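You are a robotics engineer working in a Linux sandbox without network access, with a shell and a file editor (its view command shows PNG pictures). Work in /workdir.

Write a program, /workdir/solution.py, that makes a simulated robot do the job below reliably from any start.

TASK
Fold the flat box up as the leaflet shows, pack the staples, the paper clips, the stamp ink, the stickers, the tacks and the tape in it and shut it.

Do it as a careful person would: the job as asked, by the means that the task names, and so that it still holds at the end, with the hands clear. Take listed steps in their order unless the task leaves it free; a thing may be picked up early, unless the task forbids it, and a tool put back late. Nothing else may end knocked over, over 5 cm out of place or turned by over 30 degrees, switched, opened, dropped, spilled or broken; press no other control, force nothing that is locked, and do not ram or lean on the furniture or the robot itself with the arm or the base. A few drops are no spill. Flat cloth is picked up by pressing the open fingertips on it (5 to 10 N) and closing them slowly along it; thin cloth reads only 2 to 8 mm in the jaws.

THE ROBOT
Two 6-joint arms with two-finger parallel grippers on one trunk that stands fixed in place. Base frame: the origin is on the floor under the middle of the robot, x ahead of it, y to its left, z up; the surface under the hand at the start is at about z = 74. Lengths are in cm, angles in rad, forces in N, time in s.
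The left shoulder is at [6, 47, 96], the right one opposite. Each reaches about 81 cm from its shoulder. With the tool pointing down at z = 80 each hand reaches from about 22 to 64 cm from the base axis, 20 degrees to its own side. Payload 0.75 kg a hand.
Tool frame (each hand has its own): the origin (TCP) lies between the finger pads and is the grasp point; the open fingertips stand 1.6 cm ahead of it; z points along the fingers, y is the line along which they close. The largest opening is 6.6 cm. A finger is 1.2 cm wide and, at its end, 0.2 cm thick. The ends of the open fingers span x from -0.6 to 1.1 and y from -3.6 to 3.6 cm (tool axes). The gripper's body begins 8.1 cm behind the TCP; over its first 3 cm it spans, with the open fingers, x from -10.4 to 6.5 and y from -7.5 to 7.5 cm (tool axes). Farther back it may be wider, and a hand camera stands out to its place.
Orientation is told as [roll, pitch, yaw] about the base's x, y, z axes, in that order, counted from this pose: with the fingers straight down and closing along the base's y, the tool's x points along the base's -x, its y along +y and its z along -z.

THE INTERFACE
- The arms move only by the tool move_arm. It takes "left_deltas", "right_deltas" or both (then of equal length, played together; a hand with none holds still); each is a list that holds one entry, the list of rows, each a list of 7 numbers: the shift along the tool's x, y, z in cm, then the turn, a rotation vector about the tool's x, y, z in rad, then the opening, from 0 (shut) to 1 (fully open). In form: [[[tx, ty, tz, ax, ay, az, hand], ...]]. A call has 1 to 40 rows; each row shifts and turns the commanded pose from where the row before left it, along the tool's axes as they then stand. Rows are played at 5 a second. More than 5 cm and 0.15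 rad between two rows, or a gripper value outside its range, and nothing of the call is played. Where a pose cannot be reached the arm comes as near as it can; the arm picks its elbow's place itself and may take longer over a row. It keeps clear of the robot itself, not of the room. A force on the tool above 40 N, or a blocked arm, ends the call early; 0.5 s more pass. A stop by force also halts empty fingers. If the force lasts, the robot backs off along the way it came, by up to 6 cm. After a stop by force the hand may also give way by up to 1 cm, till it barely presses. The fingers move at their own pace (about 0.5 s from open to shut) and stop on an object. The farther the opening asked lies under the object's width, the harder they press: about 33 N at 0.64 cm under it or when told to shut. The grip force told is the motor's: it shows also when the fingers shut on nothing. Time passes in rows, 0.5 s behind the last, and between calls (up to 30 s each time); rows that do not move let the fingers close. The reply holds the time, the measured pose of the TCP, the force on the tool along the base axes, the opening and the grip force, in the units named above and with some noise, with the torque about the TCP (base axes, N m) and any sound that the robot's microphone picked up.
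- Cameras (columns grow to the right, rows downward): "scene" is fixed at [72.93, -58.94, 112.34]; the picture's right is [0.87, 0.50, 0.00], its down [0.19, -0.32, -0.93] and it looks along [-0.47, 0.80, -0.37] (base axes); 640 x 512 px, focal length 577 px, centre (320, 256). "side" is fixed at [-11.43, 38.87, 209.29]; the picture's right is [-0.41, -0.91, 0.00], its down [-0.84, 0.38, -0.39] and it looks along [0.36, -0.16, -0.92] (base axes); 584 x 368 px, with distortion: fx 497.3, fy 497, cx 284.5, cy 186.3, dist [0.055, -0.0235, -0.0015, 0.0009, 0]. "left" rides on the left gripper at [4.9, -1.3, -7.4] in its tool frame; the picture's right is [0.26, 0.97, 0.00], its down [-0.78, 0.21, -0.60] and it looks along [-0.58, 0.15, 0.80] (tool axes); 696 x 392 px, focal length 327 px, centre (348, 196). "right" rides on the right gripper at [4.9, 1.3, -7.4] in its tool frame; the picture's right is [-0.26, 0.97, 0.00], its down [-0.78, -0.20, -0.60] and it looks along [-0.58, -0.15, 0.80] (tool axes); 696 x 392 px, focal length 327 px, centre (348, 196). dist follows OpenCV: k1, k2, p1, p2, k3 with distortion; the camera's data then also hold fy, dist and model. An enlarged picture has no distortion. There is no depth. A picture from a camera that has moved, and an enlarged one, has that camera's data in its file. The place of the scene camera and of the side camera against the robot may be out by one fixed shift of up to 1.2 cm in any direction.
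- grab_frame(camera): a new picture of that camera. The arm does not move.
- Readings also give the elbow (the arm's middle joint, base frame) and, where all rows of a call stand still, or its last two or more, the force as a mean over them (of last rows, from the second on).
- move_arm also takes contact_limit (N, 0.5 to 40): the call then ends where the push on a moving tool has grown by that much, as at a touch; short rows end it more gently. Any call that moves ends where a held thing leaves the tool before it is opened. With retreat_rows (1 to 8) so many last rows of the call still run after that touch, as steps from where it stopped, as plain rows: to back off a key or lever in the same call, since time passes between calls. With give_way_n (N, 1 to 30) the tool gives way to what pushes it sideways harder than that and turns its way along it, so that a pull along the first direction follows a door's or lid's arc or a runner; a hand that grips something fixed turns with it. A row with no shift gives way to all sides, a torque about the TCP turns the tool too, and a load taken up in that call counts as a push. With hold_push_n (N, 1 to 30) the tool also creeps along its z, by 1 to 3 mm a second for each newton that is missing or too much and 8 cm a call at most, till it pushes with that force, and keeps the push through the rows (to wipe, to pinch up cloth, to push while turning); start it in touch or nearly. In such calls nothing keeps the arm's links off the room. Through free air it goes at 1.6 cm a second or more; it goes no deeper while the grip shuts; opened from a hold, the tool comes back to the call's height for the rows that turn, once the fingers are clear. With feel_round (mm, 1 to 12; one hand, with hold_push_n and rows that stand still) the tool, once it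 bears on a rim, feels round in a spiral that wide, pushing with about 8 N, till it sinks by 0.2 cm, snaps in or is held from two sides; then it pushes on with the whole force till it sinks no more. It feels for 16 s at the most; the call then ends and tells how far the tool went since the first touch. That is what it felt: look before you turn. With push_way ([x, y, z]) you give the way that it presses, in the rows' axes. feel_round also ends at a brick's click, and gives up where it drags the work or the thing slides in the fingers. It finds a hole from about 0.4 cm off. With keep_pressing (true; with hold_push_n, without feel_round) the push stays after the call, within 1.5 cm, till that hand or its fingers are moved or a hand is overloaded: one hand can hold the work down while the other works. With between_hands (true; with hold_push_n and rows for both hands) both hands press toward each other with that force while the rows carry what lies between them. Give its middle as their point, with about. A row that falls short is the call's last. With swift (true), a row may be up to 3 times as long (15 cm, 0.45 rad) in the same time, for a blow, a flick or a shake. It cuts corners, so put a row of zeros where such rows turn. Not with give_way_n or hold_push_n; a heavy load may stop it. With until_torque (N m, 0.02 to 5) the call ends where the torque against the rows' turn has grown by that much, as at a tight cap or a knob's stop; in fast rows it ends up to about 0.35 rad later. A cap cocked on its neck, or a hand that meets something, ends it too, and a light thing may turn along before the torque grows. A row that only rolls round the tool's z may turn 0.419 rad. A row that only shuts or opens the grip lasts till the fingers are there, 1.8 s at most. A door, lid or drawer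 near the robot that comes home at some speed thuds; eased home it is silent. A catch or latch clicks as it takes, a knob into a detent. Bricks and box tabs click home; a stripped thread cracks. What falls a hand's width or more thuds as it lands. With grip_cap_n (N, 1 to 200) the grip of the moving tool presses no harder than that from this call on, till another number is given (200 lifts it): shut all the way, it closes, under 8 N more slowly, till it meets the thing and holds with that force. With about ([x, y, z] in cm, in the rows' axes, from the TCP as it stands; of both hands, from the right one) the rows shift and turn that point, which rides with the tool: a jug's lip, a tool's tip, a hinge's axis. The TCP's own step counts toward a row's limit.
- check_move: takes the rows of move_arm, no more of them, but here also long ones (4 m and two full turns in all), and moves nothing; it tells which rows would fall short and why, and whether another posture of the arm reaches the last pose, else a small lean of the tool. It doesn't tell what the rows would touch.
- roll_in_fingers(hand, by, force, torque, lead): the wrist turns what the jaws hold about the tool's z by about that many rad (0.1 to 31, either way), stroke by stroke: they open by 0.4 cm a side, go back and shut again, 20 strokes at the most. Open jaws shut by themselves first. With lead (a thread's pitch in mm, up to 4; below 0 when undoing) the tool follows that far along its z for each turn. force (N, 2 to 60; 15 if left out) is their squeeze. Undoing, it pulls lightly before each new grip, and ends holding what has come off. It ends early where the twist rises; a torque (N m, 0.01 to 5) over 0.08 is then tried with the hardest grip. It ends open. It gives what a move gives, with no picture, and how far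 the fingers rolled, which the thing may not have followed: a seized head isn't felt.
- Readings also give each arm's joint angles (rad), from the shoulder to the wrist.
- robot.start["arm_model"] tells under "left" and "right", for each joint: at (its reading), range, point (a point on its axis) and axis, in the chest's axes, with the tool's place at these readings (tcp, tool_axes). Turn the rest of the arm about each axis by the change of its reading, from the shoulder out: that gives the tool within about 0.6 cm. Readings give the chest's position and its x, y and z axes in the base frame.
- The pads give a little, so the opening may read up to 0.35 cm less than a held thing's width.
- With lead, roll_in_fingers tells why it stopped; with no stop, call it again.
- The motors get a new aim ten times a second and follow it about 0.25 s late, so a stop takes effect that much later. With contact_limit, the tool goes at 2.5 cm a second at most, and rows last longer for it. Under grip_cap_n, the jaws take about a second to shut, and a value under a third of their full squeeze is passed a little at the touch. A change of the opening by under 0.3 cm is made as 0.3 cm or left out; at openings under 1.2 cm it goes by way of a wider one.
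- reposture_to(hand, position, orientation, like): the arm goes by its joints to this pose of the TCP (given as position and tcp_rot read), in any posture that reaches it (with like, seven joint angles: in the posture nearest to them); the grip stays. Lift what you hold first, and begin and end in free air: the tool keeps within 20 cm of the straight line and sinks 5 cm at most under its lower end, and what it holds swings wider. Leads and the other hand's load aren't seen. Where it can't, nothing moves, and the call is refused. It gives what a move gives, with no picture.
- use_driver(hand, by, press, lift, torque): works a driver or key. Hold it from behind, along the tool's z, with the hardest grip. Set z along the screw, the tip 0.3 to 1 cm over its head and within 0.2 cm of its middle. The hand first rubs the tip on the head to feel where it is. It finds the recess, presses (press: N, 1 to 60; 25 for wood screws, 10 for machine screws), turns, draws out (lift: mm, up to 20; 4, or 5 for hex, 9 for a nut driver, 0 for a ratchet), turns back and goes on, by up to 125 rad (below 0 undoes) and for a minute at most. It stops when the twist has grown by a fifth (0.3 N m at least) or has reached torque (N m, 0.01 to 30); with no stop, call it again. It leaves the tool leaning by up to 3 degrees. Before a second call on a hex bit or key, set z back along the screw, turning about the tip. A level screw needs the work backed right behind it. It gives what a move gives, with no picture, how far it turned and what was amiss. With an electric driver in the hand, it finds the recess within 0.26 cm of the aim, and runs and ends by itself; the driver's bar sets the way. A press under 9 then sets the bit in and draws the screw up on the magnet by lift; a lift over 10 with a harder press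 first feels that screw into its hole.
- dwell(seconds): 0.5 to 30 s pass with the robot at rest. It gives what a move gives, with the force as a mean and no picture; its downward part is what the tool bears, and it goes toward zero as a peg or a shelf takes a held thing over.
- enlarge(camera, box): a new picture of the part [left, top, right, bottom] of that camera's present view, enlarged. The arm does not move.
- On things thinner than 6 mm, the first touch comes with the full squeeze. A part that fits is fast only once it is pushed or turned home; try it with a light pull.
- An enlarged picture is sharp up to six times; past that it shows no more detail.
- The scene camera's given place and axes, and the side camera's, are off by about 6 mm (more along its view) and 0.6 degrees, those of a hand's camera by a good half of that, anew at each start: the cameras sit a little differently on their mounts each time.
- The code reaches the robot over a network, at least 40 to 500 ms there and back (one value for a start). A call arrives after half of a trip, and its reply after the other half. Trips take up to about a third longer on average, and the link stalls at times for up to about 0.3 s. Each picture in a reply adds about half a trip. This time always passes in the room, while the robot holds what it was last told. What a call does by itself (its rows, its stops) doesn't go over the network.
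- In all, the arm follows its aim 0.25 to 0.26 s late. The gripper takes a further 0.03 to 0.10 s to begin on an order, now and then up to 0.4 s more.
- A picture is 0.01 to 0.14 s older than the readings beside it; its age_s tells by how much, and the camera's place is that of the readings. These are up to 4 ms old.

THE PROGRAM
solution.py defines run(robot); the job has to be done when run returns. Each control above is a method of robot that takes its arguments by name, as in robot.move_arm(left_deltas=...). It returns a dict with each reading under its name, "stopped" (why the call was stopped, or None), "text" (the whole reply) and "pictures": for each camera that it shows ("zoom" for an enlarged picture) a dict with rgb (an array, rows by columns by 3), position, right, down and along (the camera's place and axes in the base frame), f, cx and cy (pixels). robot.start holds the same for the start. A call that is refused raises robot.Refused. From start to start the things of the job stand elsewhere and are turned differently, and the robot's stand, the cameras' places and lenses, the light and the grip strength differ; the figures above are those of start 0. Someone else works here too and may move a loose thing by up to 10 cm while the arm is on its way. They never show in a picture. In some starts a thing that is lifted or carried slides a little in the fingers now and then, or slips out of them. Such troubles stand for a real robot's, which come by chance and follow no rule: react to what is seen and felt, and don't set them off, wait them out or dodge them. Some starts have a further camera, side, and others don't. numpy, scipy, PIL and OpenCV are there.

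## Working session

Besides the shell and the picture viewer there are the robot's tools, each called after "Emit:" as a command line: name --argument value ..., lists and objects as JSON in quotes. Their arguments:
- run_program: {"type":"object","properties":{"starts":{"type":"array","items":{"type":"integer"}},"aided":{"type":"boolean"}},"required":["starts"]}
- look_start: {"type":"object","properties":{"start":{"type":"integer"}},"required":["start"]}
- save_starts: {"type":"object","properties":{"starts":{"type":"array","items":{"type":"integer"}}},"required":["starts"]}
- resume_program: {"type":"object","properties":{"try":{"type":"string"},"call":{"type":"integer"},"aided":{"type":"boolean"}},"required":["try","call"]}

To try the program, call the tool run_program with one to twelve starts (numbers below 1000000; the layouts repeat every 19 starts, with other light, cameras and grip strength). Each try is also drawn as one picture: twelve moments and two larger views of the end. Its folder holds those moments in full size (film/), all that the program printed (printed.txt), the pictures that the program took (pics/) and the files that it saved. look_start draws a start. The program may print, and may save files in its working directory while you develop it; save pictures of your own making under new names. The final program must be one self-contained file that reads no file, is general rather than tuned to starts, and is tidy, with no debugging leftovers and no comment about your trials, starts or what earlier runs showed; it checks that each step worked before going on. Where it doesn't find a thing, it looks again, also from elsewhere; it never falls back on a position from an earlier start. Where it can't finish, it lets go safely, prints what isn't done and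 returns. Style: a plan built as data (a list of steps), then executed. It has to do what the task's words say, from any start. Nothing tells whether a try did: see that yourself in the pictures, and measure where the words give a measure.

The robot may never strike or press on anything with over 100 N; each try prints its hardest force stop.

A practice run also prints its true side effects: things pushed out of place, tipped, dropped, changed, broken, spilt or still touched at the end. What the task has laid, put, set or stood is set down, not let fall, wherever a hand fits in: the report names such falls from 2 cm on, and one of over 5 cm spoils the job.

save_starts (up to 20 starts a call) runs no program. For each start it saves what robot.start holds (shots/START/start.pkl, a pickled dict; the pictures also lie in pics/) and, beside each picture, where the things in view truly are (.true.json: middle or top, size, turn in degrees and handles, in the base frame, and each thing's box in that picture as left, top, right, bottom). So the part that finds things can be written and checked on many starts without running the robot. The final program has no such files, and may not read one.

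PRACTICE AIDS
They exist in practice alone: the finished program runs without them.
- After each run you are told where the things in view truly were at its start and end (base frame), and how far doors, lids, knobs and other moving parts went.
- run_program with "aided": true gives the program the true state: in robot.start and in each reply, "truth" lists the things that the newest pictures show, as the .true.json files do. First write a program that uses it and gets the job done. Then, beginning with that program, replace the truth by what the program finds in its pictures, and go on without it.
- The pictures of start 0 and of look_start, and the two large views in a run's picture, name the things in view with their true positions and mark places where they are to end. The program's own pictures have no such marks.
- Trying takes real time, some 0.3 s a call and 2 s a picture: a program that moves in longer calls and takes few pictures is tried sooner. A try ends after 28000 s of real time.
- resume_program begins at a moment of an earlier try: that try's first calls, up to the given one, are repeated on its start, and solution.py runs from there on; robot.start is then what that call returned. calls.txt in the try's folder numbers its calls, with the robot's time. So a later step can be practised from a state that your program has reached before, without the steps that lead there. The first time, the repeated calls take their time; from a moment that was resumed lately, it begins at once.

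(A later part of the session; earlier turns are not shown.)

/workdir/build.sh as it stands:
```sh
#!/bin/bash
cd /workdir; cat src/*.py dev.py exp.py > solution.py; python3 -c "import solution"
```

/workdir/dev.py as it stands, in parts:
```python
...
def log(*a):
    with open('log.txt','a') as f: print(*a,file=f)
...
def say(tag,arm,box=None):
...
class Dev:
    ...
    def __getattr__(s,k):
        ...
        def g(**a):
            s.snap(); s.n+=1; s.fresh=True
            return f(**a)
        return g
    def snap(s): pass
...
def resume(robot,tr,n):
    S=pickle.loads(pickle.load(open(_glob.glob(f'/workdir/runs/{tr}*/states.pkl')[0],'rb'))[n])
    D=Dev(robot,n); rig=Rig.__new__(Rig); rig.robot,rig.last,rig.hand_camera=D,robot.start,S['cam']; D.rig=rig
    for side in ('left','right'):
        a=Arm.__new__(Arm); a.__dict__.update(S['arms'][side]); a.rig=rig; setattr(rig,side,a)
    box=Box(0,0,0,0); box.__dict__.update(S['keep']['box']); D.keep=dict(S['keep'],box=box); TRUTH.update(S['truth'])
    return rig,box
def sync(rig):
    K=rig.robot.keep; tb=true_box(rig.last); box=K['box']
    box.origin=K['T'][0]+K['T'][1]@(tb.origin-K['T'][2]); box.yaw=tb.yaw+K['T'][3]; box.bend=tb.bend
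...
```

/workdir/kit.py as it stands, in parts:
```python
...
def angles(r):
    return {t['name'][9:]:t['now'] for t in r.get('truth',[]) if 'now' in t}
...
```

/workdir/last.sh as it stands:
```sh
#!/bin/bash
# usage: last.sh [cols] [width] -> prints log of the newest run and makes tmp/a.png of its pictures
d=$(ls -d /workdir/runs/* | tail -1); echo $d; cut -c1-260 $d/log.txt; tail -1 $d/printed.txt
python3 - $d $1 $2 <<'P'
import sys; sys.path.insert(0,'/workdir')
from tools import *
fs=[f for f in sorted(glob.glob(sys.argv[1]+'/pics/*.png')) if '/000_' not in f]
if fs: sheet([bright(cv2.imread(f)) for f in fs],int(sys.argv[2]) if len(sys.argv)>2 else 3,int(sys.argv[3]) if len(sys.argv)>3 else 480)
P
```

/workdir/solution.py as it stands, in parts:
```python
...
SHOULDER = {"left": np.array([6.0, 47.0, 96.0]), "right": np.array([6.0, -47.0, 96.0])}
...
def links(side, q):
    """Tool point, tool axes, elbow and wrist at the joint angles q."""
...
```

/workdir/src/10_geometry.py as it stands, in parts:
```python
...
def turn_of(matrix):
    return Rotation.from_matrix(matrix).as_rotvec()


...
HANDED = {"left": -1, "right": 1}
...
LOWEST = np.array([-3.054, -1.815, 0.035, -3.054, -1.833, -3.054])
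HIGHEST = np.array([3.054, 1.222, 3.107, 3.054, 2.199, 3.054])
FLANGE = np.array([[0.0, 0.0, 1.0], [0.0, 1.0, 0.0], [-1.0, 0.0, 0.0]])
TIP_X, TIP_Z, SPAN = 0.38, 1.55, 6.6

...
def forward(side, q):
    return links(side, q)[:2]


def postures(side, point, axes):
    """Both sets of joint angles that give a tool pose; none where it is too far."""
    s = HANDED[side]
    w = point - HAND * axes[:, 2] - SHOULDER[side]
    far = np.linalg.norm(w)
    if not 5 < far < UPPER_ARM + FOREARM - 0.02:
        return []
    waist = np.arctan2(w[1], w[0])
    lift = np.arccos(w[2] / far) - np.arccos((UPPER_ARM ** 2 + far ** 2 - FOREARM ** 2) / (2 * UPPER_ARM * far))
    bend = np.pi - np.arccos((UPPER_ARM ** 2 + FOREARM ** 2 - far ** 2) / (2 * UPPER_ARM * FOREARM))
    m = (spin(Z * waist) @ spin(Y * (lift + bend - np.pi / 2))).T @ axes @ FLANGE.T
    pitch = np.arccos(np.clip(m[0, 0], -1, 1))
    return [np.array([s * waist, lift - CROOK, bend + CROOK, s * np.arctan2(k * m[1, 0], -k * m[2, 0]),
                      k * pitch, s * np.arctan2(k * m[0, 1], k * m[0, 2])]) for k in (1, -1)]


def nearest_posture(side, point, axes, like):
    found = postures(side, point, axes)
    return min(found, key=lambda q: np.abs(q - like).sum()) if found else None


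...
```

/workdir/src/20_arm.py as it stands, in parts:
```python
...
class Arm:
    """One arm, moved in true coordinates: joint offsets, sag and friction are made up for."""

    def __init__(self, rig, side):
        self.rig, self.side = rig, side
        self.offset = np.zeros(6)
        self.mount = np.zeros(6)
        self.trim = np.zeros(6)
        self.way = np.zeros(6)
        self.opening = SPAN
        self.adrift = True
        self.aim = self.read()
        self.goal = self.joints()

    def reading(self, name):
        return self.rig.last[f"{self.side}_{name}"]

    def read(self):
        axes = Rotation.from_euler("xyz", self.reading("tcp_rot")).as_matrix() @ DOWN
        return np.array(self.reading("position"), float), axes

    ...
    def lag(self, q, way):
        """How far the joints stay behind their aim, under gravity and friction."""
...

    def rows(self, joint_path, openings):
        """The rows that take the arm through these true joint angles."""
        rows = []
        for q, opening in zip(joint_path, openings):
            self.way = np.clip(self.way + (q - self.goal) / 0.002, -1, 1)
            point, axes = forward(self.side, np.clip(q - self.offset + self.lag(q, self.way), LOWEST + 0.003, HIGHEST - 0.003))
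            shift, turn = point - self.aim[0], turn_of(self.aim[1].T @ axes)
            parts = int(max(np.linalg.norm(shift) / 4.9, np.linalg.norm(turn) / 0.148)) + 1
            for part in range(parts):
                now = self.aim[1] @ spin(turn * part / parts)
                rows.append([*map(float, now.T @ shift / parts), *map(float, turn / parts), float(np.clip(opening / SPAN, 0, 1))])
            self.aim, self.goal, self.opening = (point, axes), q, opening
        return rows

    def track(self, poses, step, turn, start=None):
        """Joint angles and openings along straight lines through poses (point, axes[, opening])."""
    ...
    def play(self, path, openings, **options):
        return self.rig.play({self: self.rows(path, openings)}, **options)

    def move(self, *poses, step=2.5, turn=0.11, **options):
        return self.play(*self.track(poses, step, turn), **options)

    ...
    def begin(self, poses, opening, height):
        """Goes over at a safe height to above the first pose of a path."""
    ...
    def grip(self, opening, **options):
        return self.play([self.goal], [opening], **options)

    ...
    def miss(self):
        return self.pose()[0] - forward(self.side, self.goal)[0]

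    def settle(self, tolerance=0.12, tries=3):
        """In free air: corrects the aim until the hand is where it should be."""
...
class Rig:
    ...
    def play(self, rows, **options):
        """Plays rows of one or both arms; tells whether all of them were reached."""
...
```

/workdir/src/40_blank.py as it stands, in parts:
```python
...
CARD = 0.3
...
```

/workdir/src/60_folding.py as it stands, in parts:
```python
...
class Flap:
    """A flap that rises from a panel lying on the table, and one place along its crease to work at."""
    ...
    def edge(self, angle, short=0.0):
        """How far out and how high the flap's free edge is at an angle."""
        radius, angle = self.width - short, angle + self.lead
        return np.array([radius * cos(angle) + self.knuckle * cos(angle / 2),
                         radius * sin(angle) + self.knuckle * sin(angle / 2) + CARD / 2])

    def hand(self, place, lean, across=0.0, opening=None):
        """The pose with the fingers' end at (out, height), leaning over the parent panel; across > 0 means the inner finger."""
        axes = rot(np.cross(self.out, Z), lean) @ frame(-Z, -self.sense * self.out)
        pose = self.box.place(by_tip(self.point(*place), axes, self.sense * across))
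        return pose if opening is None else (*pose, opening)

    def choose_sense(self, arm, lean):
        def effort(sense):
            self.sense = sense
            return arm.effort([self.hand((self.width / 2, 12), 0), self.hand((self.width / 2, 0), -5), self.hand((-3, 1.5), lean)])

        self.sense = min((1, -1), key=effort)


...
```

```bash
cd /workdir && ls runs/023_start11 runs/023_start11/pics runs/023_start11/film; ls start0/pics; cat tools.py; ./last.sh 2 696 | tail -1
```

```text
runs/023_start11:
calls.txt
film
film.png
log.txt
pics
printed.txt
solution.py
states.pkl

runs/023_start11/film:
00_161s.png
01_170s.png
02_179s.png
03_179s.png
04_189s.png
05_200s.png
06_210s.png
07_222s.png
08_235s.png
09_235s.png
10_252s.png
11_263s.png

runs/023_start11/pics:
110_left.json
110_left.png
116_left.json
116_left.png
000_left.json
000_left.png
000_right.json
000_right.png
000_scene.json
000_scene.png
000_side.json
000_side.png
import json, cv2, numpy as np, glob, sys, os
sys.path.insert(0,'/workdir')
def load(path):
    p=json.load(open(path[:-4]+'.json'))
    for k in ('position','right','down','along'): p[k]=np.array(p[k],float)
    p['rgb']=cv2.imread(path)[:,:,::-1].copy(); return p
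def bright(im,g=0.7):
    im=im.astype(float); im=im/np.percentile(im,99.5); return (np.clip(im,0,1)**g*255).astype('uint8')
def sheet(ims,cols,w,out='/workdir/tmp/a.png'):
    ims=[cv2.resize(i,(w,int(w*i.shape[0]/i.shape[1])),interpolation=cv2.INTER_AREA if w<i.shape[1] else cv2.INTER_CUBIC) for i in ims]
    while len(ims)%cols: ims.append(np.zeros_like(ims[-1]))
    rows=[]
    for i in range(0,len(ims),cols):
        h=max(j.shape[0] for j in ims[i:i+cols])
        rows.append(np.hstack([cv2.copyMakeBorder(j,0,h-j.shape[0],0,0,0) for j in ims[i:i+cols]]))
    cv2.imwrite(out,np.vstack(rows))
#123 prise right side False t=262 l tip=[11.58 -0.03 10.13] miss=[-0.  -0.  -0.2] F=[-3  1  0] o=6.59/0 box=40.9,23.7,2,0 
```

View /workdir/tmp/a.png

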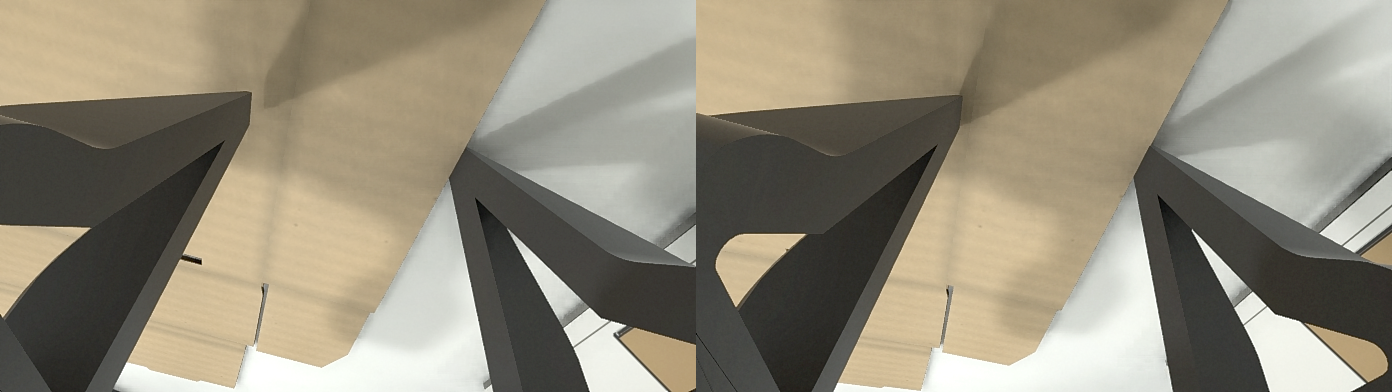

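View /workdir/start0/pics/000_scene.png

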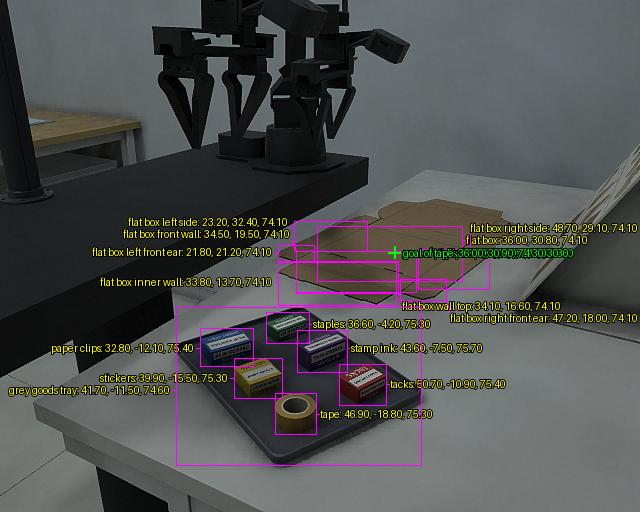

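```bash
cd /workdir && python3 - <<'E'
import re
s=open('src/20_arm.py').read()
s=s.replace('''    def rows(self, joint_path, openings):
        """The rows that take the arm through these true joint angles."""
        rows = []
        for q, opening in zip(joint_path, openings):
            self.way = np.clip(self.way + (q - self.goal) / 0.002, -1, 1)
            point, axes = forward(self.side, np.clip(q - self.offset + self.lag(q, self.way), LOWEST + 0.003, HIGHEST - 0.003))
            shift, turn = point - self.aim[0], turn_of(self.aim[1].T @ axes)
            parts = int(max(np.linalg.norm(shift) / 4.9, np.linalg.norm(turn) / 0.148)) + 1
''','''    def strain(self, q):
        """How far beyond their place the joints must aim for a finger to push as it should."""
        force, across = self.push
        if not np.any(force):
            return np.zeros(6)
        return force @ tip_jacobian(self.side, q, across) / 100 / STIFFNESS

    def rows(self, joint_path, openings, pace=1):
        """The rows that take the arm through these true joint angles."""
        rows = []
        for q, opening in zip(joint_path, openings):
            self.way = np.clip(self.way + (q - self.goal) / 0.002, -1, 1)
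            aim = q - self.offset + self.lag(q, self.way) + self.strain(q)
            point, axes = forward(self.side, np.clip(aim, LOWEST + 0.003, HIGHEST - 0.003))
            shift, turn = point - self.aim[0], turn_of(self.aim[1].T @ axes)
            parts = int(max(np.linalg.norm(shift) / 4.9, np.linalg.norm(turn) / 0.148) / pace) + 1
''')
s=s.replace('''        return self.rig.play({self: self.rows(path, openings)}, **options)''','''        return self.rig.play({self: self.rows(path, openings, 3 if options.get("swift") else 1)}, **options)''')
s=s.replace('''    def __init__(self, rig, side):
        self.rig, self.side = rig, side
''','''    push = (np.zeros(3), 0.0)

    def __init__(self, rig, side):
        self.rig, self.side = rig, side
''')
open('src/20_arm.py','w').write(s)
s=open('src/10_geometry.py').read()
s=s.replace('''def postures(''','''def tip_jacobian(side, q, across):
    """How a finger's end, so far off the tool's middle, moves with each joint."""
    def end(angles):
        point, axes = forward(side, angles)
        return point + axes @ [TIP_X, across, TIP_Z]

    return np.column_stack([(end(q + step) - end(q)) / 1e-4 for step in np.eye(6) * 1e-4])


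def postures(''')
s=s.replace('TIP_X, TIP_Z, SPAN =','STIFFNESS = np.array([50.0, 300.0, 170.0, 40.0, 100.0, 10.0])\nTIP_X, TIP_Z, SPAN =')
open('src/10_geometry.py','w').write(s)
s=open('dev.py').read()
s=s.replace('''            s.snap(); s.n+=1; s.fresh=True
            return f(**a)
''','''            s.n+=1
            r=f(**a)
            if k=='move_arm' and s.rig is not None and not r['stopped']:
                for arm in (s.rig.left,s.rig.right):
                    if arm.side+'_deltas' in a:
                        q=np.delete(np.array(r[arm.side+'_joint angles']),2)
                        with open('strain.txt','a') as fh: print(HANDED[arm.side],int(arm.adrift),*q,*nearest_posture(arm.side,*arm.aim,q),*r[arm.side+'_contact_force'],*r[arm.side+'_torque'],file=fh)
            return r
''')
open('dev.py','w').write(s)
E
cat > exp.py <<'E'
DBG=False
def prise2(arm, flap, angle, press=15, cap=10, lean=28, rate=0.25, inside=0.7):
    reach, height = flap.edge(angle)
    wide = min(reach + inside + 0.3, 6.55)
    def outer(out, z, tilt, *opening):
        return flap.hand((reach + out, z), tilt, -wide / 2, *opening)
    flap.choose_sense(arm, lean)
    arm.begin([outer(1.2, 1.0, -7)], wide, flap.box.origin[2] + 12)
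    arm.move(outer(0.9, 1.0, -7), outer(0.8, 0.5, -7))
    arm.settle()
    arm.push = (-Z * 4, -flap.sense * wide / 2)
    arm.move(outer(0.8, 0, -7), outer(-0.3, 0, -7), step=0.4)
    say('drag', arm, flap.box)
    out = -0.3 + arm.miss() @ (flap.box.axes @ flap.out)
    arm.push = (-Z * press, flap.sense * wide / 4)
    arm.move(outer(out, 0, -3.0), turn=0.03)
    say('press', arm, flap.box)
    arm.grip(0, grip_cap_n=cap)
    say('close', arm, flap.box)
    held = arm.reading("opening")
    inner = np.array([reach + out - (wide + held) / 2, CARD])
    arm.push = (-Z * press, flap.sense * held / 2)
    n = int(np.ceil(np.radians(lean + 3) / rate))
    arm.move(*[flap.hand(inner, tilt, held / 2) for tilt in np.linspace(-3, lean, n + 1)[1:]], turn=0.44, step=14, swift=True)
    say('tilt', arm, flap.box)
    arm.push = Arm.push
    arm.move(flap.hand(inner + [0, 0.2], lean, SPAN / 2, SPAN), step=0.5, grip_cap_n=200)
    arm.move(flap.hand(inner + [-1.0, 3.0], lean - 15, SPAN / 2), flap.hand(inner + [-1.0, 10.0], 0, SPAN / 2))
    say('done', arm, flap.box)
def run(robot):
    rig,box=resume(robot,'020',76); L=rig.left; robot=rig.robot; sync(rig); L.adrift=False
    for name,flap,kw in [('right side',Flap(box,(10.15,0),(1,0),5.35),dict(rate=0.28)),
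                    ('right lid wing',Flap(box,(9.7,23),(1,0),4.55),dict(rate=0.14)),
                    ('left lid wing',Flap(box,(-9.7,23),(-1,0),4.55),dict(rate=0.28)),
                    ('lid flap',Flap(box,(0,30.45),(0,1),4.5),dict(rate=0.2)),
                    ('inner wall',Flap(box,(0,-14.05),(0,-1),5.75),dict(rate=0.28,inside=0.5))]:
        log('==',name,kw)
        try: prise2(L,flap,0,**kw)
        except Trouble as e: log(e)
        sync(rig)
E
./build.sh
```

```text
(no output)
```

Emit:
resume_program --try "020_start11" --call 76 --aided true

```text
start 11: the program ran to its end; ended at 270 s after 51 calls; force stops 0; side effects: none; picture: runs/024_start11/film.png
truly, at the start (base frame, cm): flat box middle [42.7, 23.6, 74.1], turned -3.0 degrees; staples middle [33.3, -20.1, 75.3], turned -22.0 degrees; flat box inside top [42.7, 23.8, 74.3], turned -3.0 degrees; paper clips middle [41.3, -23.9, 75.4], turned -29.0 degrees; stamp ink middle [36.6, -13.1, 75.7], turned -23.0 degrees; stickers middle [44.6, -16.8, 75.3], turned -27.0 degrees; tacks middle [39.9, -6.0, 75.4], turned -20.0 degrees; tape middle [47.9, -9.7, 75.3], turned -28.0 degrees; grey goods tray middle [40.6, -14.9, 74.6], turned -25.0 degrees; flat box left front ear middle [29.3, 13.0, 74.1], turned to -0.0 degrees (shut 90.0, open 0.0); flat box inner wall middle [41.8, 6.4, 74.1], turned to -0.0 degrees (shut 90.0, open 0.0); flat box wall top middle [41.9, 9.3, 74.1], turned to -0.0 degrees (shut 90.0, open 0.0); flat box front wall middle [42.1, 12.3, 74.1], turned to -0.0 degrees (shut 90.0, open 0.0); flat box left side middle [29.9, 24.3, 74.1], turned to 0.0 degrees (shut 90.0, open 0.0); flat box right front ear middle [54.9, 11.7, 74.1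], turned to -0.0 degrees (shut 90.0, open 0.0); flat box left back ear middle [30.5, 35.5, 74.1], turned to 0.0 degrees (shut 90.0, open 0.0)
truly, at the end (base frame, cm): flat box middle [36.8, 26.4, 74.2], turned 2.0 degrees; staples middle [33.3, -20.1, 75.3], turned -22.0 degrees; flat box inside top [36.8, 26.5, 74.3], turned 2.0 degrees; paper clips middle [41.3, -23.9, 75.4], turned -29.0 degrees; stamp ink middle [36.6, -13.1, 75.7], turned -23.0 degrees; stickers middle [44.6, -16.8, 75.3], turned -27.0 degrees; tacks middle [39.9, -6.0, 75.4], turned -20.0 degrees; tape middle [47.9, -9.7, 75.3], turned -28.0 degrees; flat box inner wall middle [37.2, 9.1, 74.2], turned to 0.5 degrees (shut 90.0, open 0.0); flat box wall top middle [37.1, 12.0, 74.2], turned to -0.5 degrees (shut 90.0, open 0.0); flat box front wall middle [37.1, 15.0, 74.2], turned to 0.0 degrees (shut 90.0, open 0.0); flat box left front ear middle [26.4, 14.8, 76.8], turned to -0.8 degrees (shut 90.0, open 0.0); flat box right front ear middle [49.9, 15.4, 74.2], turned to 0.2 degrees (shut 90.0, open 0.0); flat box left side middle [26.1, 26.1, 76.8], turned to 79.6 degrees (shut 90.0, open 0.0); flat box right side middle [49.6, 26.7, 74.2], turned to 0.2 degrees (shut 90.0, open 0.0); grey goods tray middle [40.6, -14.9, 74.6], turned -25.0 degrees
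truly, parts that move: flat box left front ear turns from 90 (shut) to 0 (open) degrees: -0 at the start, -0.8 to -0 on the way, -0.8 at the end; flat box inner wall turns from 90 (shut) to 0 (open) degrees: -0 at the start, -0 to 0.7 on the way, 0.5 at the end; flat box wall top turns from 90 (shut) to 0 (open) degrees: -0 at the start, -0.5 to -0 on the way, -0.5 at the end; flat box front wall turns from 90 (shut) to 0 (open) degrees: -0 at the start, -0 to 0.1 on the way, 0 at the end; flat box left side turns from 90 (shut) to 0 (open) degrees: 0 at the start, 0 to 80.2 on the way, 79.6 at the end; flat box right front ear turns from 90 (shut) to 0 (open) degrees: -0 at the start, -0 to 0.2 on the way, 0.2 at the end; flat box left back ear turns from 90 (shut) to 0 (open) degrees: 0 at the start, -0.8 to 0 on the way, -0.8 at the end; flat box back wall turns from 90 (shut) to 0 (open) degrees: -0 at the start, -0 to -0 on the way, 0 at the end
```

```bash
cd /workdir && ./last.sh
```

```text
/workdir/runs/024_start11
== right side {'rate': 0.28}
#80 drag t=170 l tip=[12.21  0.12  0.5 ] miss=[0.2 0.1 0.1] F=[ 5 -1  2] o=6.40/1 box=38.4,24.7,1,0 
#81 press t=171 l tip=[12.17  0.1   0.23] miss=[-0.   0.1  0.1] F=[ 3 -1  9] o=6.36/0 box=38.4,24.8,1,0 
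#82 close t=177 l tip=[12.1   0.24  0.23] miss=[-0.1  0.2  0.1] F=[ 5 -1  9] o=5.00/10 box=37.7,24.8,1,0 
#83 tilt t=179 l tip=[10.93  0.2   0.97] miss=[-0.9  0.2 -0.5] F=[0 0 2] o=2.18/0 box=38.0,24.6,2,0 LS=80
#85 done t=183 l tip=[11.81 -0.12 10.26] miss=[-0.2 -0.1 -0. ] F=[-2  2 -1] o=6.59/0 box=37.2,24.7,1,0 
== right lid wing {'rate': 0.14}
#91 drag t=196 l tip=[11.5  23.13  0.51] miss=[0.3 0.1 0.2] F=[4 0 1] o=5.62/1 box=37.2,24.7,1,0 
#92 press t=197 l tip=[11.53 23.09  0.34] miss=[0.1 0.1 0.2] F=[ 3 -1  9] o=5.59/0 box=37.2,24.7,1,0 
#93 close t=203 l tip=[11.53 23.18  0.34] miss=[0.1 0.2 0.2] F=[4 0 7] o=4.62/9 box=37.0,24.6,2,0 RW=1
#94 tilt t=205 l tip=[10.6  23.27  1.04] miss=[-0.6  0.3 -0.3] F=[ 1 -1  4] o=2.55/0 box=37.0,24.6,2,0 RW=0
#96 done t=210 l tip=[11.41 23.17 10.27] miss=[-0.1  0.2 -0. ] F=[-2  0  0] o=6.55/0 box=37.0,24.6,2,0 
== left lid wing {'rate': 0.28}
#99 drag t=214 l tip=[-12.65  23.14   9.29] miss=[0. 0. 0.] F=[0 0 1] o=5.55/0 box=37.0,24.6,2,0  >>left hand out of reach, approached as far as the arm can: row 1 (row 1: the arm would meet the robot's body; short by 0.4 cm and 0.0 rad)
#100 press t=215 l tip=[-12.65  23.14   9.29] miss=[0. 0. 0.] F=[ 0 -1  1] o=5.55/0 box=37.0,24.6,2,0  >>left hand out of reach, approached as far as the arm can: row 1 (row 1: the arm would meet the robot's body; short by 2.8 cm and 0.052 rad)
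#101 close t=217 l tip=[-12.82  23.2    9.19] miss=[0. 0. 0.] F=[0 0 0] o=3.48/0 box=37.0,24.6,2,0  >>left hand out of reach, approached as far as the arm can: row 1 (row 1: the arm would meet the robot's body; short by 0.4 cm and 0.017 rad)
#102 tilt t=218 l tip=[-10.19  23.1    1.19] miss=[0.7 0.1 0.1] F=[-2  0  1] o=1.37/0 box=37.0,24.6,2,0 
#104 done t=222 l tip=[-11.12  22.99  10.65] miss=[ 0.6 -0.   0.4] F=[1 0 0] o=6.59/0 box=37.0,24.6,2,0 
== lid flap {'rate': 0.2}
#111 drag t=233 l tip=[-0.02 32.51  0.49] miss=[-0.   0.6  0.2] F=[2 3 0] o=5.51/1 box=37.0,24.6,2,0 
#112 press t=235 l tip=[-0.08 32.47  0.23] miss=[-0.1 -0.   0.1] F=[ 1 -2 10] o=5.44/0 box=37.0,24.6,2,0 
#113 close t=241 l tip=[-0.13 32.51  0.23] miss=[-0.1  0.   0.1] F=[ 2  1 10] o=4.77/8 box=37.0,24.7,2,0 
#114 tilt t=243 l tip=[-0.24 31.54  0.84] miss=[-0.2 -0.7 -0.6] F=[ 3 -1  6] o=1.66/0 box=36.9,25.3,2,0 
#116 done t=247 l tip=[ 0.03 32.67 10.23] miss=[ 0.   0.3 -0.1] F=[ 0 -1 -2] o=6.59/0 box=36.8,25.4,2,0 
== inner wall {'rate': 0.28, 'inside': 0.5}
#122 drag t=257 l tip=[ -0.26 -16.39   0.42] miss=[-0.3 -0.1  0. ] F=[ 3 -3 -1] o=6.59/0 box=36.8,25.6,2,0 
#123 press t=259 l tip=[ -0.3  -16.35   0.17] miss=[-0.3  0.  -0. ] F=[ 2 -3  7] o=6.59/0 box=36.8,25.6,2,0 
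#124 close t=264 l tip=[ -0.55 -16.34   0.15] miss=[-0.5  0.  -0. ] F=[ 2 -4  7] o=4.70/8 box=36.8,26.5,2,0 
#125 tilt t=266 l tip=[ -0.63 -15.5    0.97] miss=[-0.6  0.5 -0.4] F=[ 1 -1  1] o=2.59/0 box=36.8,26.3,1,0 
#127 done t=270 l tip=[ -0.27 -16.45  10.37] miss=[-0.3 -0.1  0.1] F=[-1  2  0] o=6.59/0 box=36.8,26.4,2,0 
```

```bash
cd /workdir && cat > tmp/fitk.py <<'E'
import sys,glob; sys.path.insert(0,'/workdir')
from solution import *
D=np.vstack([np.loadtxt(f,ndmin=2) for f in glob.glob('/workdir/runs/*/strain.txt')])
D=D[D[:,1]==0]
rows=[]
for d in D:
    side='left' if d[0]<0 else 'right'; q,qa,F,T=d[2:8],d[8:14],d[14:17],d[17:20]
    p,R=forward(side,q); J=np.zeros((6,6))
    for i in range(6):
        dq=np.eye(6)[i]*1e-4; p2,R2=forward(side,q+dq); J[:3,i]=(p2-p)/1e-4/100; J[3:,i]=turn_of(R2@R.T)/1e-4
    tau=J.T@np.r_[F,T]
    point,_,elbow,wrist=links(side,q); out=[np.hypot(*(x-SHOULDER[side])[:2]) for x in (elbow,wrist,point)]
    load=0.105*out[0]+0.08*out[1]+0.035*out[2]
    rows.append(np.r_[tau,q-qa,load])
A=np.array(rows); print(len(A))
for i in range(6):
    M=np.c_[A[:,i],np.ones(len(A)),A[:,12]] if i in(1,2) else np.c_[A[:,i],np.ones(len(A))]
    c=np.linalg.lstsq(M,A[:,6+i],rcond=None)[0]; print(i,'K',1/c[0],c[1:]*1000,'res mrad',np.std(M@c-A[:,6+i])*1000,'tau range',A[:,i].min(),A[:,i].max())
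E
python3 tmp/fitk.py
```

```text
43
0 K 94.3055869004819 [-0.86] res mrad 4.710459972641306 tau range -0.6979151346193986 0.6845370205642358
1 K 1963.9876391996052 [-146.16   20.86] res mrad 69.75497289262026 tau range -5.414428071467182 0.7219523161096454
2 K 156.78857585930217 [-4.46  1.83] res mrad 9.701164928025111 tau range -3.7148327083037738 1.1763096368758752
3 K -11.008210404631283 [-25.36] res mrad 158.1812629442887 tau range -0.42851268746576765 0.25194154976771843
4 K 1306.6017209049307 [9.38] res mrad 81.3314341138998 tau range -1.0994814364906595 0.8332220923770133
5 K 1.0144425475542673 [12.07] res mrad 154.20788577423852 tau range -0.06963569274152848 0.09697288551400562
```

```bash
cd /workdir && python3 - <<'E'
s=open('tmp/fitk.py').read()
s=s.replace("A=np.array(rows);","A=np.array(rows); A=A[np.abs(A[:,6:12]).max(1)<0.09];")
s+="""
import matplotlib; matplotlib.use('Agg'); import matplotlib.pyplot as plt
f,ax=plt.subplots(2,3,figsize=(11,6))
for i in range(6): ax.flat[i].plot(A[:,i],A[:,6+i]*1000,'.'); ax.flat[i].grid()
f.savefig('/workdir/tmp/a.png',dpi=70)
"""
open('tmp/fitk.py','w').write(s)
E
python3 tmp/fitk.py; python3 -c "
import numpy as np
np.set_printoptions(precision=1,suppress=True,linewidth=200)
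D=np.loadtxt('/workdir/runs/024_start11/strain.txt')
print(np.c_[(D[:,2:8]-D[:,8:14])*1000,D[:,14:17],D[:,17:20]*10][:18])"
```

```text
41
0 K 91.97371731380915 [-0.72] res mrad 4.763124352862234 tau range -0.6979151346193986 0.6845370205642358
1 K 686.1848974120614 [8.83 0.69] res mrad 8.918122539173341 tau range -5.414428071467182 0.7219523161096454
2 K 153.10630487392012 [10.63 -0.12] res mrad 7.446972107319135 tau range -3.7148327083037738 1.1763096368758752
3 K 85.11377808397408 [0.85] res mrad 6.694019118580782 tau range -0.42851268746576765 0.25194154976771843
4 K -800.716597314728 [-3.32] res mrad 7.014410998513692 tau range -1.0994814364906595 0.8332220923770133
5 K 28.8385660590023 [-2.9] res mrad 8.025138752940789 tau range -0.06963569274152848 0.09697288551400562
[[    1.6     7.1    24.2    -4.1    -5.5     2.6    -3.1     1.7     0.      0.5    -0.6     0.3]
 [   -7.9     8.7     2.5    -1.     -3.3    -0.7     0.4     0.      0.9     0.1     0.      0.2]
 [   -7.5    10.4    15.9     3.6    -1.     -8.2    -3.1     1.2     0.4    -0.4    -0.3    -0.2]
 [  -10.7    28.9    -6.6    -5.4    -1.7    -5.      4.7    -1.1     2.      0.5    -2.6    -0.6]
 [   -9.7    11.2   -18.2     3.3     5.4    -8.      3.1    -1.      9.      0.3    -2.9     0.4]
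 [   -9.7     4.2    -4.2    -1.7    -6.6    -2.      5.     -1.4     8.9     0.7     3.      0.5]
 [   -0.2     6.8     0.8    -7.2    -0.4     6.2     0.5    -0.4     2.      0.4     0.      0.3]
 [    3.4    23.4    13.2     6.1     0.7    -5.8    -0.6     0.7    -0.9    -0.1     0.1     0.1]
 [    7.1     8.6    18.3    -8.8    -4.1     7.9    -2.5     1.9    -0.9    -0.1    -0.5     0.3]
 [    5.     37.4    -5.6    -0.3     0.9    -2.2     3.1    -0.9    -1.      0.1    -0.3     0. ]
 [    3.      7.7     3.     -2.1    -4.8     2.7     0.7    -0.4     1.1    -0.2     0.     -0.1]
 [    4.8     9.4     3.6    -1.2    -3.2     3.     -0.9    -1.4     0.3     0.     -0.4     0.3]
 [    2.5    11.      4.2     1.7     2.4   -10.7    -0.8    -0.7     0.1    -0.2     0.3    -0.2]
 [    0.2    14.7     4.7     2.5     2.     -7.3    -0.8     0.4     1.4     0.      0.5    -0.2]
 [    0.3    25.7    -0.7    -0.1    -7.4    -4.2     4.5    -0.1     0.9    -0.1    -0.7     0. ]
 [    0.5     8.3    -7.1     1.7    -0.1    -5.1     2.9    -0.7     8.9    -0.7     3.3     0.2]
 [   -1.5     8.3    -7.1     1.7    -0.1    -5.1     3.9     0.2     7.2    -0.7     1.7     0.3]
 [   -2.8    12.4    -3.6 -1050.8    -3.   1044.4     0.6    -0.7     4.5    -0.5     0.7     0.4]]Traceback (most recent call last):
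  File "/workdir/tmp/fitk.py", line 20, in <module>
    import matplotlib; matplotlib.use('Agg'); import matplotlib.pyplot as plt
    ^^^^^^^^^^^^^^^^^
ModuleNotFoundError: No module named 'matplotlib'
```

```bash
cd /workdir && cat > exp.py <<'E'
DBG=False
def prise2(arm, flap, angle, press=28, cap=14, lean=28, rate=0.25, inside=0.9, drift=1.5, wait=3):
    reach, height = flap.edge(angle)
    wide = min(reach + inside, 6.55)
    def outer(out, z, tilt, *opening):
        return flap.hand((reach + out, z), tilt, -wide / 2, *opening)
    flap.choose_sense(arm, lean)
    arm.begin([outer(1.2, 1.0, -7)], wide, flap.box.origin[2] + 12)
    arm.move(outer(0.9, 1.0, -7), outer(0.8, 0.5, -7))
    arm.settle()
    arm.push = (-Z * 6, -flap.sense * wide / 2)
    arm.move(outer(0.8, 0, -7), outer(-0.3, 0, -7), step=0.4)
    say('drag', arm, flap.box)
    out = -0.5 + arm.miss() @ (flap.box.axes @ flap.out)
    arm.push = (-Z * press, flap.sense * wide / 5)
    arm.move(outer(out, 0, -3.0), turn=0.03)
    say('press', arm, flap.box)
    held = arm.reading("opening")-0.2
    inner = np.array([reach + out - (wide + held) / 2, CARD])
    rows = arm.rows(*arm.track([outer(out-0.03*k, 0, -3.0) for k in range(1,wait+1)], 5, 1), 3)
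    arm.push = (-Z * press, flap.sense * held / 2)
    n = int(np.ceil(np.radians(lean + 3) / rate))
    rows += arm.rows(*arm.track([flap.hand(inner - [0.1+drift*s, 0], -3+s*(lean+3), held / 2) for s in np.linspace(0, 1, n + 1)[1:]], 14, 0.44), 3)
    for r in rows: r[6]=0.0
    arm.opening=0
    arm.rig.play({arm:rows}, swift=True, grip_cap_n=cap)
    say('tilt', arm, flap.box)
    arm.push = Arm.push
    inner[0]-=drift
    arm.move(flap.hand(inner + [0, 0.2], lean, SPAN / 2, SPAN), step=0.5, grip_cap_n=200)
    arm.move(flap.hand(inner + [-1.0, 3.0], lean - 15, SPAN / 2), flap.hand(inner + [-1.0, 10.0], 0, SPAN / 2))
    say('done', arm, flap.box)
def run(robot):
    rig,box=resume(robot,'020',76); L=rig.left; robot=rig.robot; sync(rig); L.adrift=False
    for name,flap,kw in [('right side',Flap(box,(10.15,0),(1,0),5.35),dict(rate=0.28)),
                    ('right lid wing',Flap(box,(9.7,23),(1,0),4.55),dict(rate=0.14)),
                    ('lid flap',Flap(box,(0,30.45),(0,1),4.5),dict(rate=0.28)),
                    ('inner wall',Flap(box,(0,-14.65),(0,-1),5.15),dict(rate=0.28,inside=0.7))]:
        log('==',name,kw)
        try: prise2(L,flap,0,**kw)
        except Trouble as e: log(e)
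        sync(rig)
E
./build.sh
```

```text
(no output)
```

Emit:
resume_program --try "020_start11" --call 76 --aided true

```text
start 11: the program ran to its end; ended at 256 s after 37 calls; force stops 0; side effects: none; picture: runs/025_start11/film.png
truly, at the start (base frame, cm): flat box middle [42.7, 23.6, 74.1], turned -3.0 degrees; staples middle [33.3, -20.1, 75.3], turned -22.0 degrees; flat box inside top [42.7, 23.8, 74.3], turned -3.0 degrees; paper clips middle [41.3, -23.9, 75.4], turned -29.0 degrees; stamp ink middle [36.6, -13.1, 75.7], turned -23.0 degrees; stickers middle [44.6, -16.8, 75.3], turned -27.0 degrees; tacks middle [39.9, -6.0, 75.4], turned -20.0 degrees; tape middle [47.9, -9.7, 75.3], turned -28.0 degrees; grey goods tray middle [40.6, -14.9, 74.6], turned -25.0 degrees; flat box left front ear middle [29.3, 13.0, 74.1], turned to -0.0 degrees (shut 90.0, open 0.0); flat box inner wall middle [41.8, 6.4, 74.1], turned to -0.0 degrees (shut 90.0, open 0.0); flat box wall top middle [41.9, 9.3, 74.1], turned to -0.0 degrees (shut 90.0, open 0.0); flat box front wall middle [42.1, 12.3, 74.1], turned to -0.0 degrees (shut 90.0, open 0.0); flat box left side middle [29.9, 24.3, 74.1], turned to 0.0 degrees (shut 90.0, open 0.0); flat box right front ear middle [54.9, 11.7, 74.1], turned to -0.0 degrees (shut 90.0, open 0.0); flat box left back ear middle [30.5, 35.5, 74.1], turned to 0.0 degrees (shut 90.0, open 0.0)
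truly, at the end (base frame, cm): flat box middle [35.7, 25.4, 74.2], turned 2.0 degrees; staples middle [33.3, -20.1, 75.3], turned -22.0 degrees; flat box inside top [35.7, 25.5, 74.3], turned 2.0 degrees; paper clips middle [41.3, -23.9, 75.4], turned -29.0 degrees; stamp ink middle [36.6, -13.1, 75.7], turned -23.0 degrees; stickers middle [44.6, -16.8, 75.3], turned -27.0 degrees; tacks middle [39.9, -6.0, 75.4], turned -20.0 degrees; tape middle [47.9, -9.7, 75.3], turned -28.0 degrees; flat box inner wall middle [36.3, 8.1, 74.2], turned to 2.3 degrees (shut 90.0, open 0.0); flat box wall top middle [36.2, 11.1, 74.2], turned to -0.4 degrees (shut 90.0, open 0.0); flat box front wall middle [36.1, 14.0, 74.2], turned to -0.1 degrees (shut 90.0, open 0.0); flat box left front ear middle [25.4, 13.7, 76.8], turned to -0.8 degrees (shut 90.0, open 0.0); flat box right front ear middle [48.8, 14.6, 74.3], turned to 0.2 degrees (shut 90.0, open 0.0); flat box left side middle [25.0, 25.0, 76.8], turned to 79.0 degrees (shut 90.0, open 0.0); flat box right side middle [48.5, 25.8, 74.3], turned to 2.6 degrees (shut 90.0, open 0.0); grey goods tray middle [40.6, -14.9, 74.6], turned -25.0 degrees
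truly, parts that move: flat box left front ear turns from 90 (shut) to 0 (open) degrees: -0 at the start, -0.8 to -0 on the way, -0.8 at the end; flat box inner wall turns from 90 (shut) to 0 (open) degrees: -0 at the start, -0.1 to 18.2 on the way, 2.3 at the end; flat box wall top turns from 90 (shut) to 0 (open) degrees: -0 at the start, -0.4 to 13.4 on the way, -0.4 at the end; flat box front wall turns from 90 (shut) to 0 (open) degrees: -0 at the start, -0.2 to 0.2 on the way, -0.1 at the end; flat box left side turns from 90 (shut) to 0 (open) degrees: 0 at the start, 0 to 80.2 on the way, 79 at the end; flat box right front ear turns from 90 (shut) to 0 (open) degrees: -0 at the start, -0 to 0.2 on the way, 0.2 at the end; flat box left back ear turns from 90 (shut) to 0 (open) degrees: 0 at the start, -0.8 to 0 on the way, -0.8 at the end; flat box back wall turns from 90 (shut) to 0 (open) degrees: -0 at the start, -0.1 to -0 on the way, -0 at the end
```

```bash
cd /workdir && ./last.sh
```

```text
/workdir/runs/025_start11
== right side {'rate': 0.28}
#82 drag t=172 l tip=[12.37  0.27  0.49] miss=[0.3 0.3 0.1] F=[ 6 -2  2] o=6.33/2 box=38.5,24.7,1,0 
#83 press t=173 l tip=[12.23  0.33  0.18] miss=[0.1 0.3 0. ] F=[ 7 -3 15] o=6.29/1 box=38.5,24.7,1,0 
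#84 tilt t=182 l tip=[8.61 0.69 0.39] miss=[-1.5  0.7 -1.3] F=[-1 -1  7] o=0.00/26 box=37.7,24.7,4,0 RS=2 LS=80
#86 done t=185 l tip=[ 9.77 -0.06 10.36] miss=[-0.1 -0.1  0.1] F=[-2  2  0] o=6.55/0 box=36.6,24.7,2,0 
== right lid wing {'rate': 0.14}
#92 drag t=199 l tip=[11.42 23.1   0.48] miss=[0.2 0.1 0.1] F=[3 1 2] o=5.48/2 box=36.6,24.7,3,0 
#93 press t=200 l tip=[11.41 23.1   0.26] miss=[0.2 0.1 0.1] F=[ 8 -1 12] o=5.51/1 box=36.6,24.7,3,0 
#94 tilt t=209 l tip=[ 7.51 22.77  0.43] miss=[-1.7 -0.3 -1.1] F=[-1  0  7] o=0.00/2 box=34.6,24.4,2,0 RW=11
#96 done t=212 l tip=[ 9.49 22.89 10.53] miss=[ 0.2 -0.1  0.2] F=[ 0  0 -1] o=6.59/0 box=34.4,24.3,3,0 
== lid flap {'rate': 0.28}
#100 drag t=221 l tip=[-0.15 32.43  0.43] miss=[-0.2  0.5  0.1] F=[-2  4  6] o=5.44/1 box=34.4,24.3,3,0 
#101 press t=222 l tip=[-0.14 32.33  0.18] miss=[-0.2  0.1  0. ] F=[ 2  2 18] o=5.40/0 box=34.4,24.3,3,0 
#102 tilt t=230 l tip=[-0.63 29.61  0.56] miss=[-0.6 -0.7 -0.9] F=[0 0 1] o=0.00/21 box=35.2,23.7,5,0 FLAP=1
#104 done t=234 l tip=[ 0.01 30.41 10.28] miss=[ 0. -0. -0.] F=[ 0 -1 -2] o=6.59/0 box=35.7,22.5,5,0 
== inner wall {'rate': 0.28, 'inside': 0.7}
#109 drag t=244 l tip=[ -0.4  -16.77   0.28] miss=[-0.4 -0.2 -0.1] F=[ 2 -6  2] o=5.85/1 box=35.7,22.6,5,0 
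#110 press t=245 l tip=[ -0.37 -16.69   0.13] miss=[-0.4 -0.2 -0. ] F=[ 4 -7 16] o=5.81/1 box=35.7,22.7,5,0 
#111 tilt t=252 l tip=[ -0.97 -14.7    1.6 ] miss=[-0.9 -0.2 -0. ] F=[ 1 -7 17] o=5.33/13 box=35.8,24.5,2,0 IW=18 WT=13
#113 done t=256 l tip=[ -0.33 -14.47  10.26] miss=[-0.3  0.1 -0. ] F=[-1  2  0] o=6.55/0 box=35.7,25.4,2,0 IW=2 WT=-0
```

```bash
cd /workdir && python3 - <<'E'
s=open('exp.py').read()
s=s.replace("wait=3","wait=1").replace("for r in rows: r[6]=0.0","for r in rows: r[6]=(held-1.3)/SPAN").replace("arm.opening=0","arm.opening=held-1.3")
s=s.replace("dict(rate=0.28)),\n                    ('right lid","dict(rate=0.145,lean=37)),\n                    ('right lid")
s=s.replace("dict(rate=0.14)),","dict(rate=0.145,lean=37,cap=20,press=34)),")
s=s.replace("4.5),dict(rate=0.28))","4.5),dict(rate=0.145,lean=37))").replace("dict(rate=0.28,inside=0.7)","dict(rate=0.145,lean=45,inside=0.7)")
s=s.replace("swift=True, ","").replace("14, 0.44), 3)","14, 0.44), 1)")
open('exp.py','w').write(s)
E
grep -n "dict(" exp.py; ./build.sh
```

```text
35:    for name,flap,kw in [('right side',Flap(box,(10.15,0),(1,0),5.35),dict(rate=0.145,lean=37)),
36:                    ('right lid wing',Flap(box,(9.7,23),(1,0),4.55),dict(rate=0.145,lean=37,cap=20,press=34)),
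37:                    ('lid flap',Flap(box,(0,30.45),(0,1),4.5),dict(rate=0.145,lean=37)),
38:                    ('inner wall',Flap(box,(0,-14.65),(0,-1),5.15),dict(rate=0.145,lean=45,inside=0.7))]:
```

Emit:
resume_program --try "020_start11" --call 76 --aided true

```text
start 11: the program ran to its end; ended at 247 s after 32 calls; force stops 0; side effects: none; picture: runs/026_start11/film.png
truly, at the start (base frame, cm): flat box middle [42.7, 23.6, 74.1], turned -3.0 degrees; staples middle [33.3, -20.1, 75.3], turned -22.0 degrees; flat box inside top [42.7, 23.8, 74.3], turned -3.0 degrees; paper clips middle [41.3, -23.9, 75.4], turned -29.0 degrees; stamp ink middle [36.6, -13.1, 75.7], turned -23.0 degrees; stickers middle [44.6, -16.8, 75.3], turned -27.0 degrees; tacks middle [39.9, -6.0, 75.4], turned -20.0 degrees; tape middle [47.9, -9.7, 75.3], turned -28.0 degrees; grey goods tray middle [40.6, -14.9, 74.6], turned -25.0 degrees; flat box left front ear middle [29.3, 13.0, 74.1], turned to -0.0 degrees (shut 90.0, open 0.0); flat box inner wall middle [41.8, 6.4, 74.1], turned to -0.0 degrees (shut 90.0, open 0.0); flat box wall top middle [41.9, 9.3, 74.1], turned to -0.0 degrees (shut 90.0, open 0.0); flat box front wall middle [42.1, 12.3, 74.1], turned to -0.0 degrees (shut 90.0, open 0.0); flat box left side middle [29.9, 24.3, 74.1], turned to 0.0 degrees (shut 90.0, open 0.0); flat box right front ear middle [54.9, 11.7, 74.1], turned to -0.0 degrees (shut 90.0, open 0.0); flat box left back ear middle [30.5, 35.5, 74.1], turned to 0.0 degrees (shut 90.0, open 0.0)
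truly, at the end (base frame, cm): flat box middle [36.2, 25.7, 74.2], turned 4.0 degrees; staples middle [33.3, -20.1, 75.3], turned -22.0 degrees; flat box inside top [36.2, 25.9, 74.3], turned 4.0 degrees; paper clips middle [41.3, -23.9, 75.4], turned -29.0 degrees; stamp ink middle [36.6, -13.1, 75.7], turned -23.0 degrees; stickers middle [44.6, -16.8, 75.3], turned -27.0 degrees; tacks middle [39.9, -6.0, 75.4], turned -20.0 degrees; tape middle [47.9, -9.7, 75.3], turned -28.0 degrees; flat box inner wall middle [37.3, 8.6, 74.9], turned to 15.6 degrees (shut 90.0, open 0.0); flat box wall top middle [37.1, 11.4, 74.2], turned to 0.6 degrees (shut 90.0, open 0.0); flat box front wall middle [36.9, 14.4, 74.2], turned to -0.1 degrees (shut 90.0, open 0.0); flat box left front ear middle [26.3, 13.8, 76.7], turned to -0.8 degrees (shut 90.0, open 0.0); flat box right front ear middle [49.7, 15.3, 74.3], turned to 0.2 degrees (shut 90.0, open 0.0); flat box left side middle [25.6, 25.1, 76.8], turned to 79.1 degrees (shut 90.0, open 0.0); flat box right side middle [49.0, 26.5, 74.3], turned to 2.9 degrees (shut 90.0, open 0.0); grey goods tray middle [40.6, -14.9, 74.6], turned -25.0 degrees
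truly, parts that move: flat box left front ear turns from 90 (shut) to 0 (open) degrees: -0 at the start, -0.8 to -0 on the way, -0.8 at the end; flat box inner wall turns from 90 (shut) to 0 (open) degrees: -0 at the start, -0.1 to 41.3 on the way, 15.6 at the end; flat box wall top turns from 90 (shut) to 0 (open) degrees: -0 at the start, -2 to 6.6 on the way, 0.6 at the end; flat box front wall turns from 90 (shut) to 0 (open) degrees: -0 at the start, -1.5 to 0.5 on the way, -0.1 at the end; flat box left side turns from 90 (shut) to 0 (open) degrees: 0 at the start, 0 to 80.2 on the way, 79.1 at the end; flat box right front ear turns from 90 (shut) to 0 (open) degrees: -0 at the start, -0 to 0.4 on the way, 0.2 at the end; flat box left back ear turns from 90 (shut) to 0 (open) degrees: 0 at the start, -0.8 to 0 on the way, -0.8 at the end; flat box back wall turns from 90 (shut) to 0 (open) degrees: -0 at the start, -0.1 to 0.2 on the way, -0 at the end
```

```bash
cd /workdir && ./last.sh
```

```text
/workdir/runs/026_start11
== right side {'rate': 0.145, 'lean': 37}
#82 drag t=172 l tip=[12.37  0.27  0.49] miss=[0.3 0.3 0.1] F=[ 6 -2  2] o=6.33/2 box=38.5,24.7,1,0 
#83 press t=173 l tip=[12.23  0.33  0.18] miss=[0.1 0.3 0. ] F=[ 7 -3 15] o=6.29/1 box=38.5,24.7,1,0 
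#84 tilt t=180 l tip=[9.74 0.75 1.84] miss=[-0.1  0.7 -0.3] F=[ 7 -2 13] o=4.77/0 box=36.9,24.8,3,0 RS=3 LS=80
#86 done t=183 l tip=[ 9.91  0.02 10.32] miss=[0. 0. 0.] F=[-2  2  0] o=6.59/0 box=36.6,24.8,2,0 
== right lid wing {'rate': 0.145, 'lean': 37, 'cap': 20, 'press': 34}
#89 drag t=194 l tip=[11.31 23.08  0.49] miss=[0.1 0.1 0.2] F=[4 0 2] o=5.51/1 box=36.5,24.8,3,0 
#90 press t=195 l tip=[11.1  23.1   0.24] miss=[-0.   0.1  0.1] F=[ 9  1 17] o=5.55/2 box=36.4,24.8,3,0 
#91 tilt t=202 l tip=[ 8.48 22.91  1.52] miss=[-0.4 -0.1 -0.4] F=[ 8  1 19] o=3.77/0 box=34.7,24.6,3,0 RW=8
#93 done t=206 l tip=[ 9.14 22.94 10.33] miss=[-0.1 -0.1  0. ] F=[-2  0  0] o=6.55/0 box=34.6,24.5,4,0 
== lid flap {'rate': 0.145, 'lean': 37}
#96 drag t=213 l tip=[-0.05 32.65  0.41] miss=[-0.1  0.7  0.1] F=[-2  4  5] o=5.40/2 box=34.6,24.5,4,0 
#97 press t=214 l tip=[-0.1  32.67  0.22] miss=[-0.1  0.2  0.1] F=[ 4  3 14] o=5.37/0 box=34.6,24.5,4,0 
#98 tilt t=221 l tip=[-0.28 31.22  1.75] miss=[-0.3  0.9 -0.1] F=[ 0  9 21] o=4.29/7 box=35.4,23.8,5,0 FLAP=41
#100 done t=225 l tip=[ 0.17 30.91 10.37] miss=[0.1 0.3 0.1] F=[ 1  0 -2] o=6.59/0 box=35.7,23.1,5,0 FLAP=15
== inner wall {'rate': 0.145, 'lean': 45, 'inside': 0.7}
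#104 drag t=234 l tip=[ -0.38 -16.7    0.27] miss=[-0.4 -0.1 -0.1] F=[ 2 -5  2] o=5.81/1 box=35.7,23.2,5,0 
#105 press t=235 l tip=[ -0.35 -16.67   0.14] miss=[-0.3 -0.2 -0. ] F=[ 5 -7 16] o=5.85/1 box=35.7,23.3,5,0 
#106 tilt t=243 l tip=[ -0.97 -14.49   2.16] miss=[-0.9 -0.5 -0.1] F=[ 3 -8 22] o=4.81/13 box=36.1,25.1,1,0 IW=41 WT=7
#108 done t=247 l tip=[ -0.26 -14.69  10.33] miss=[-0.2 -0.2  0. ] F=[-2  2  1] o=6.59/0 box=36.2,25.7,4,0 IW=16 WT=1
```

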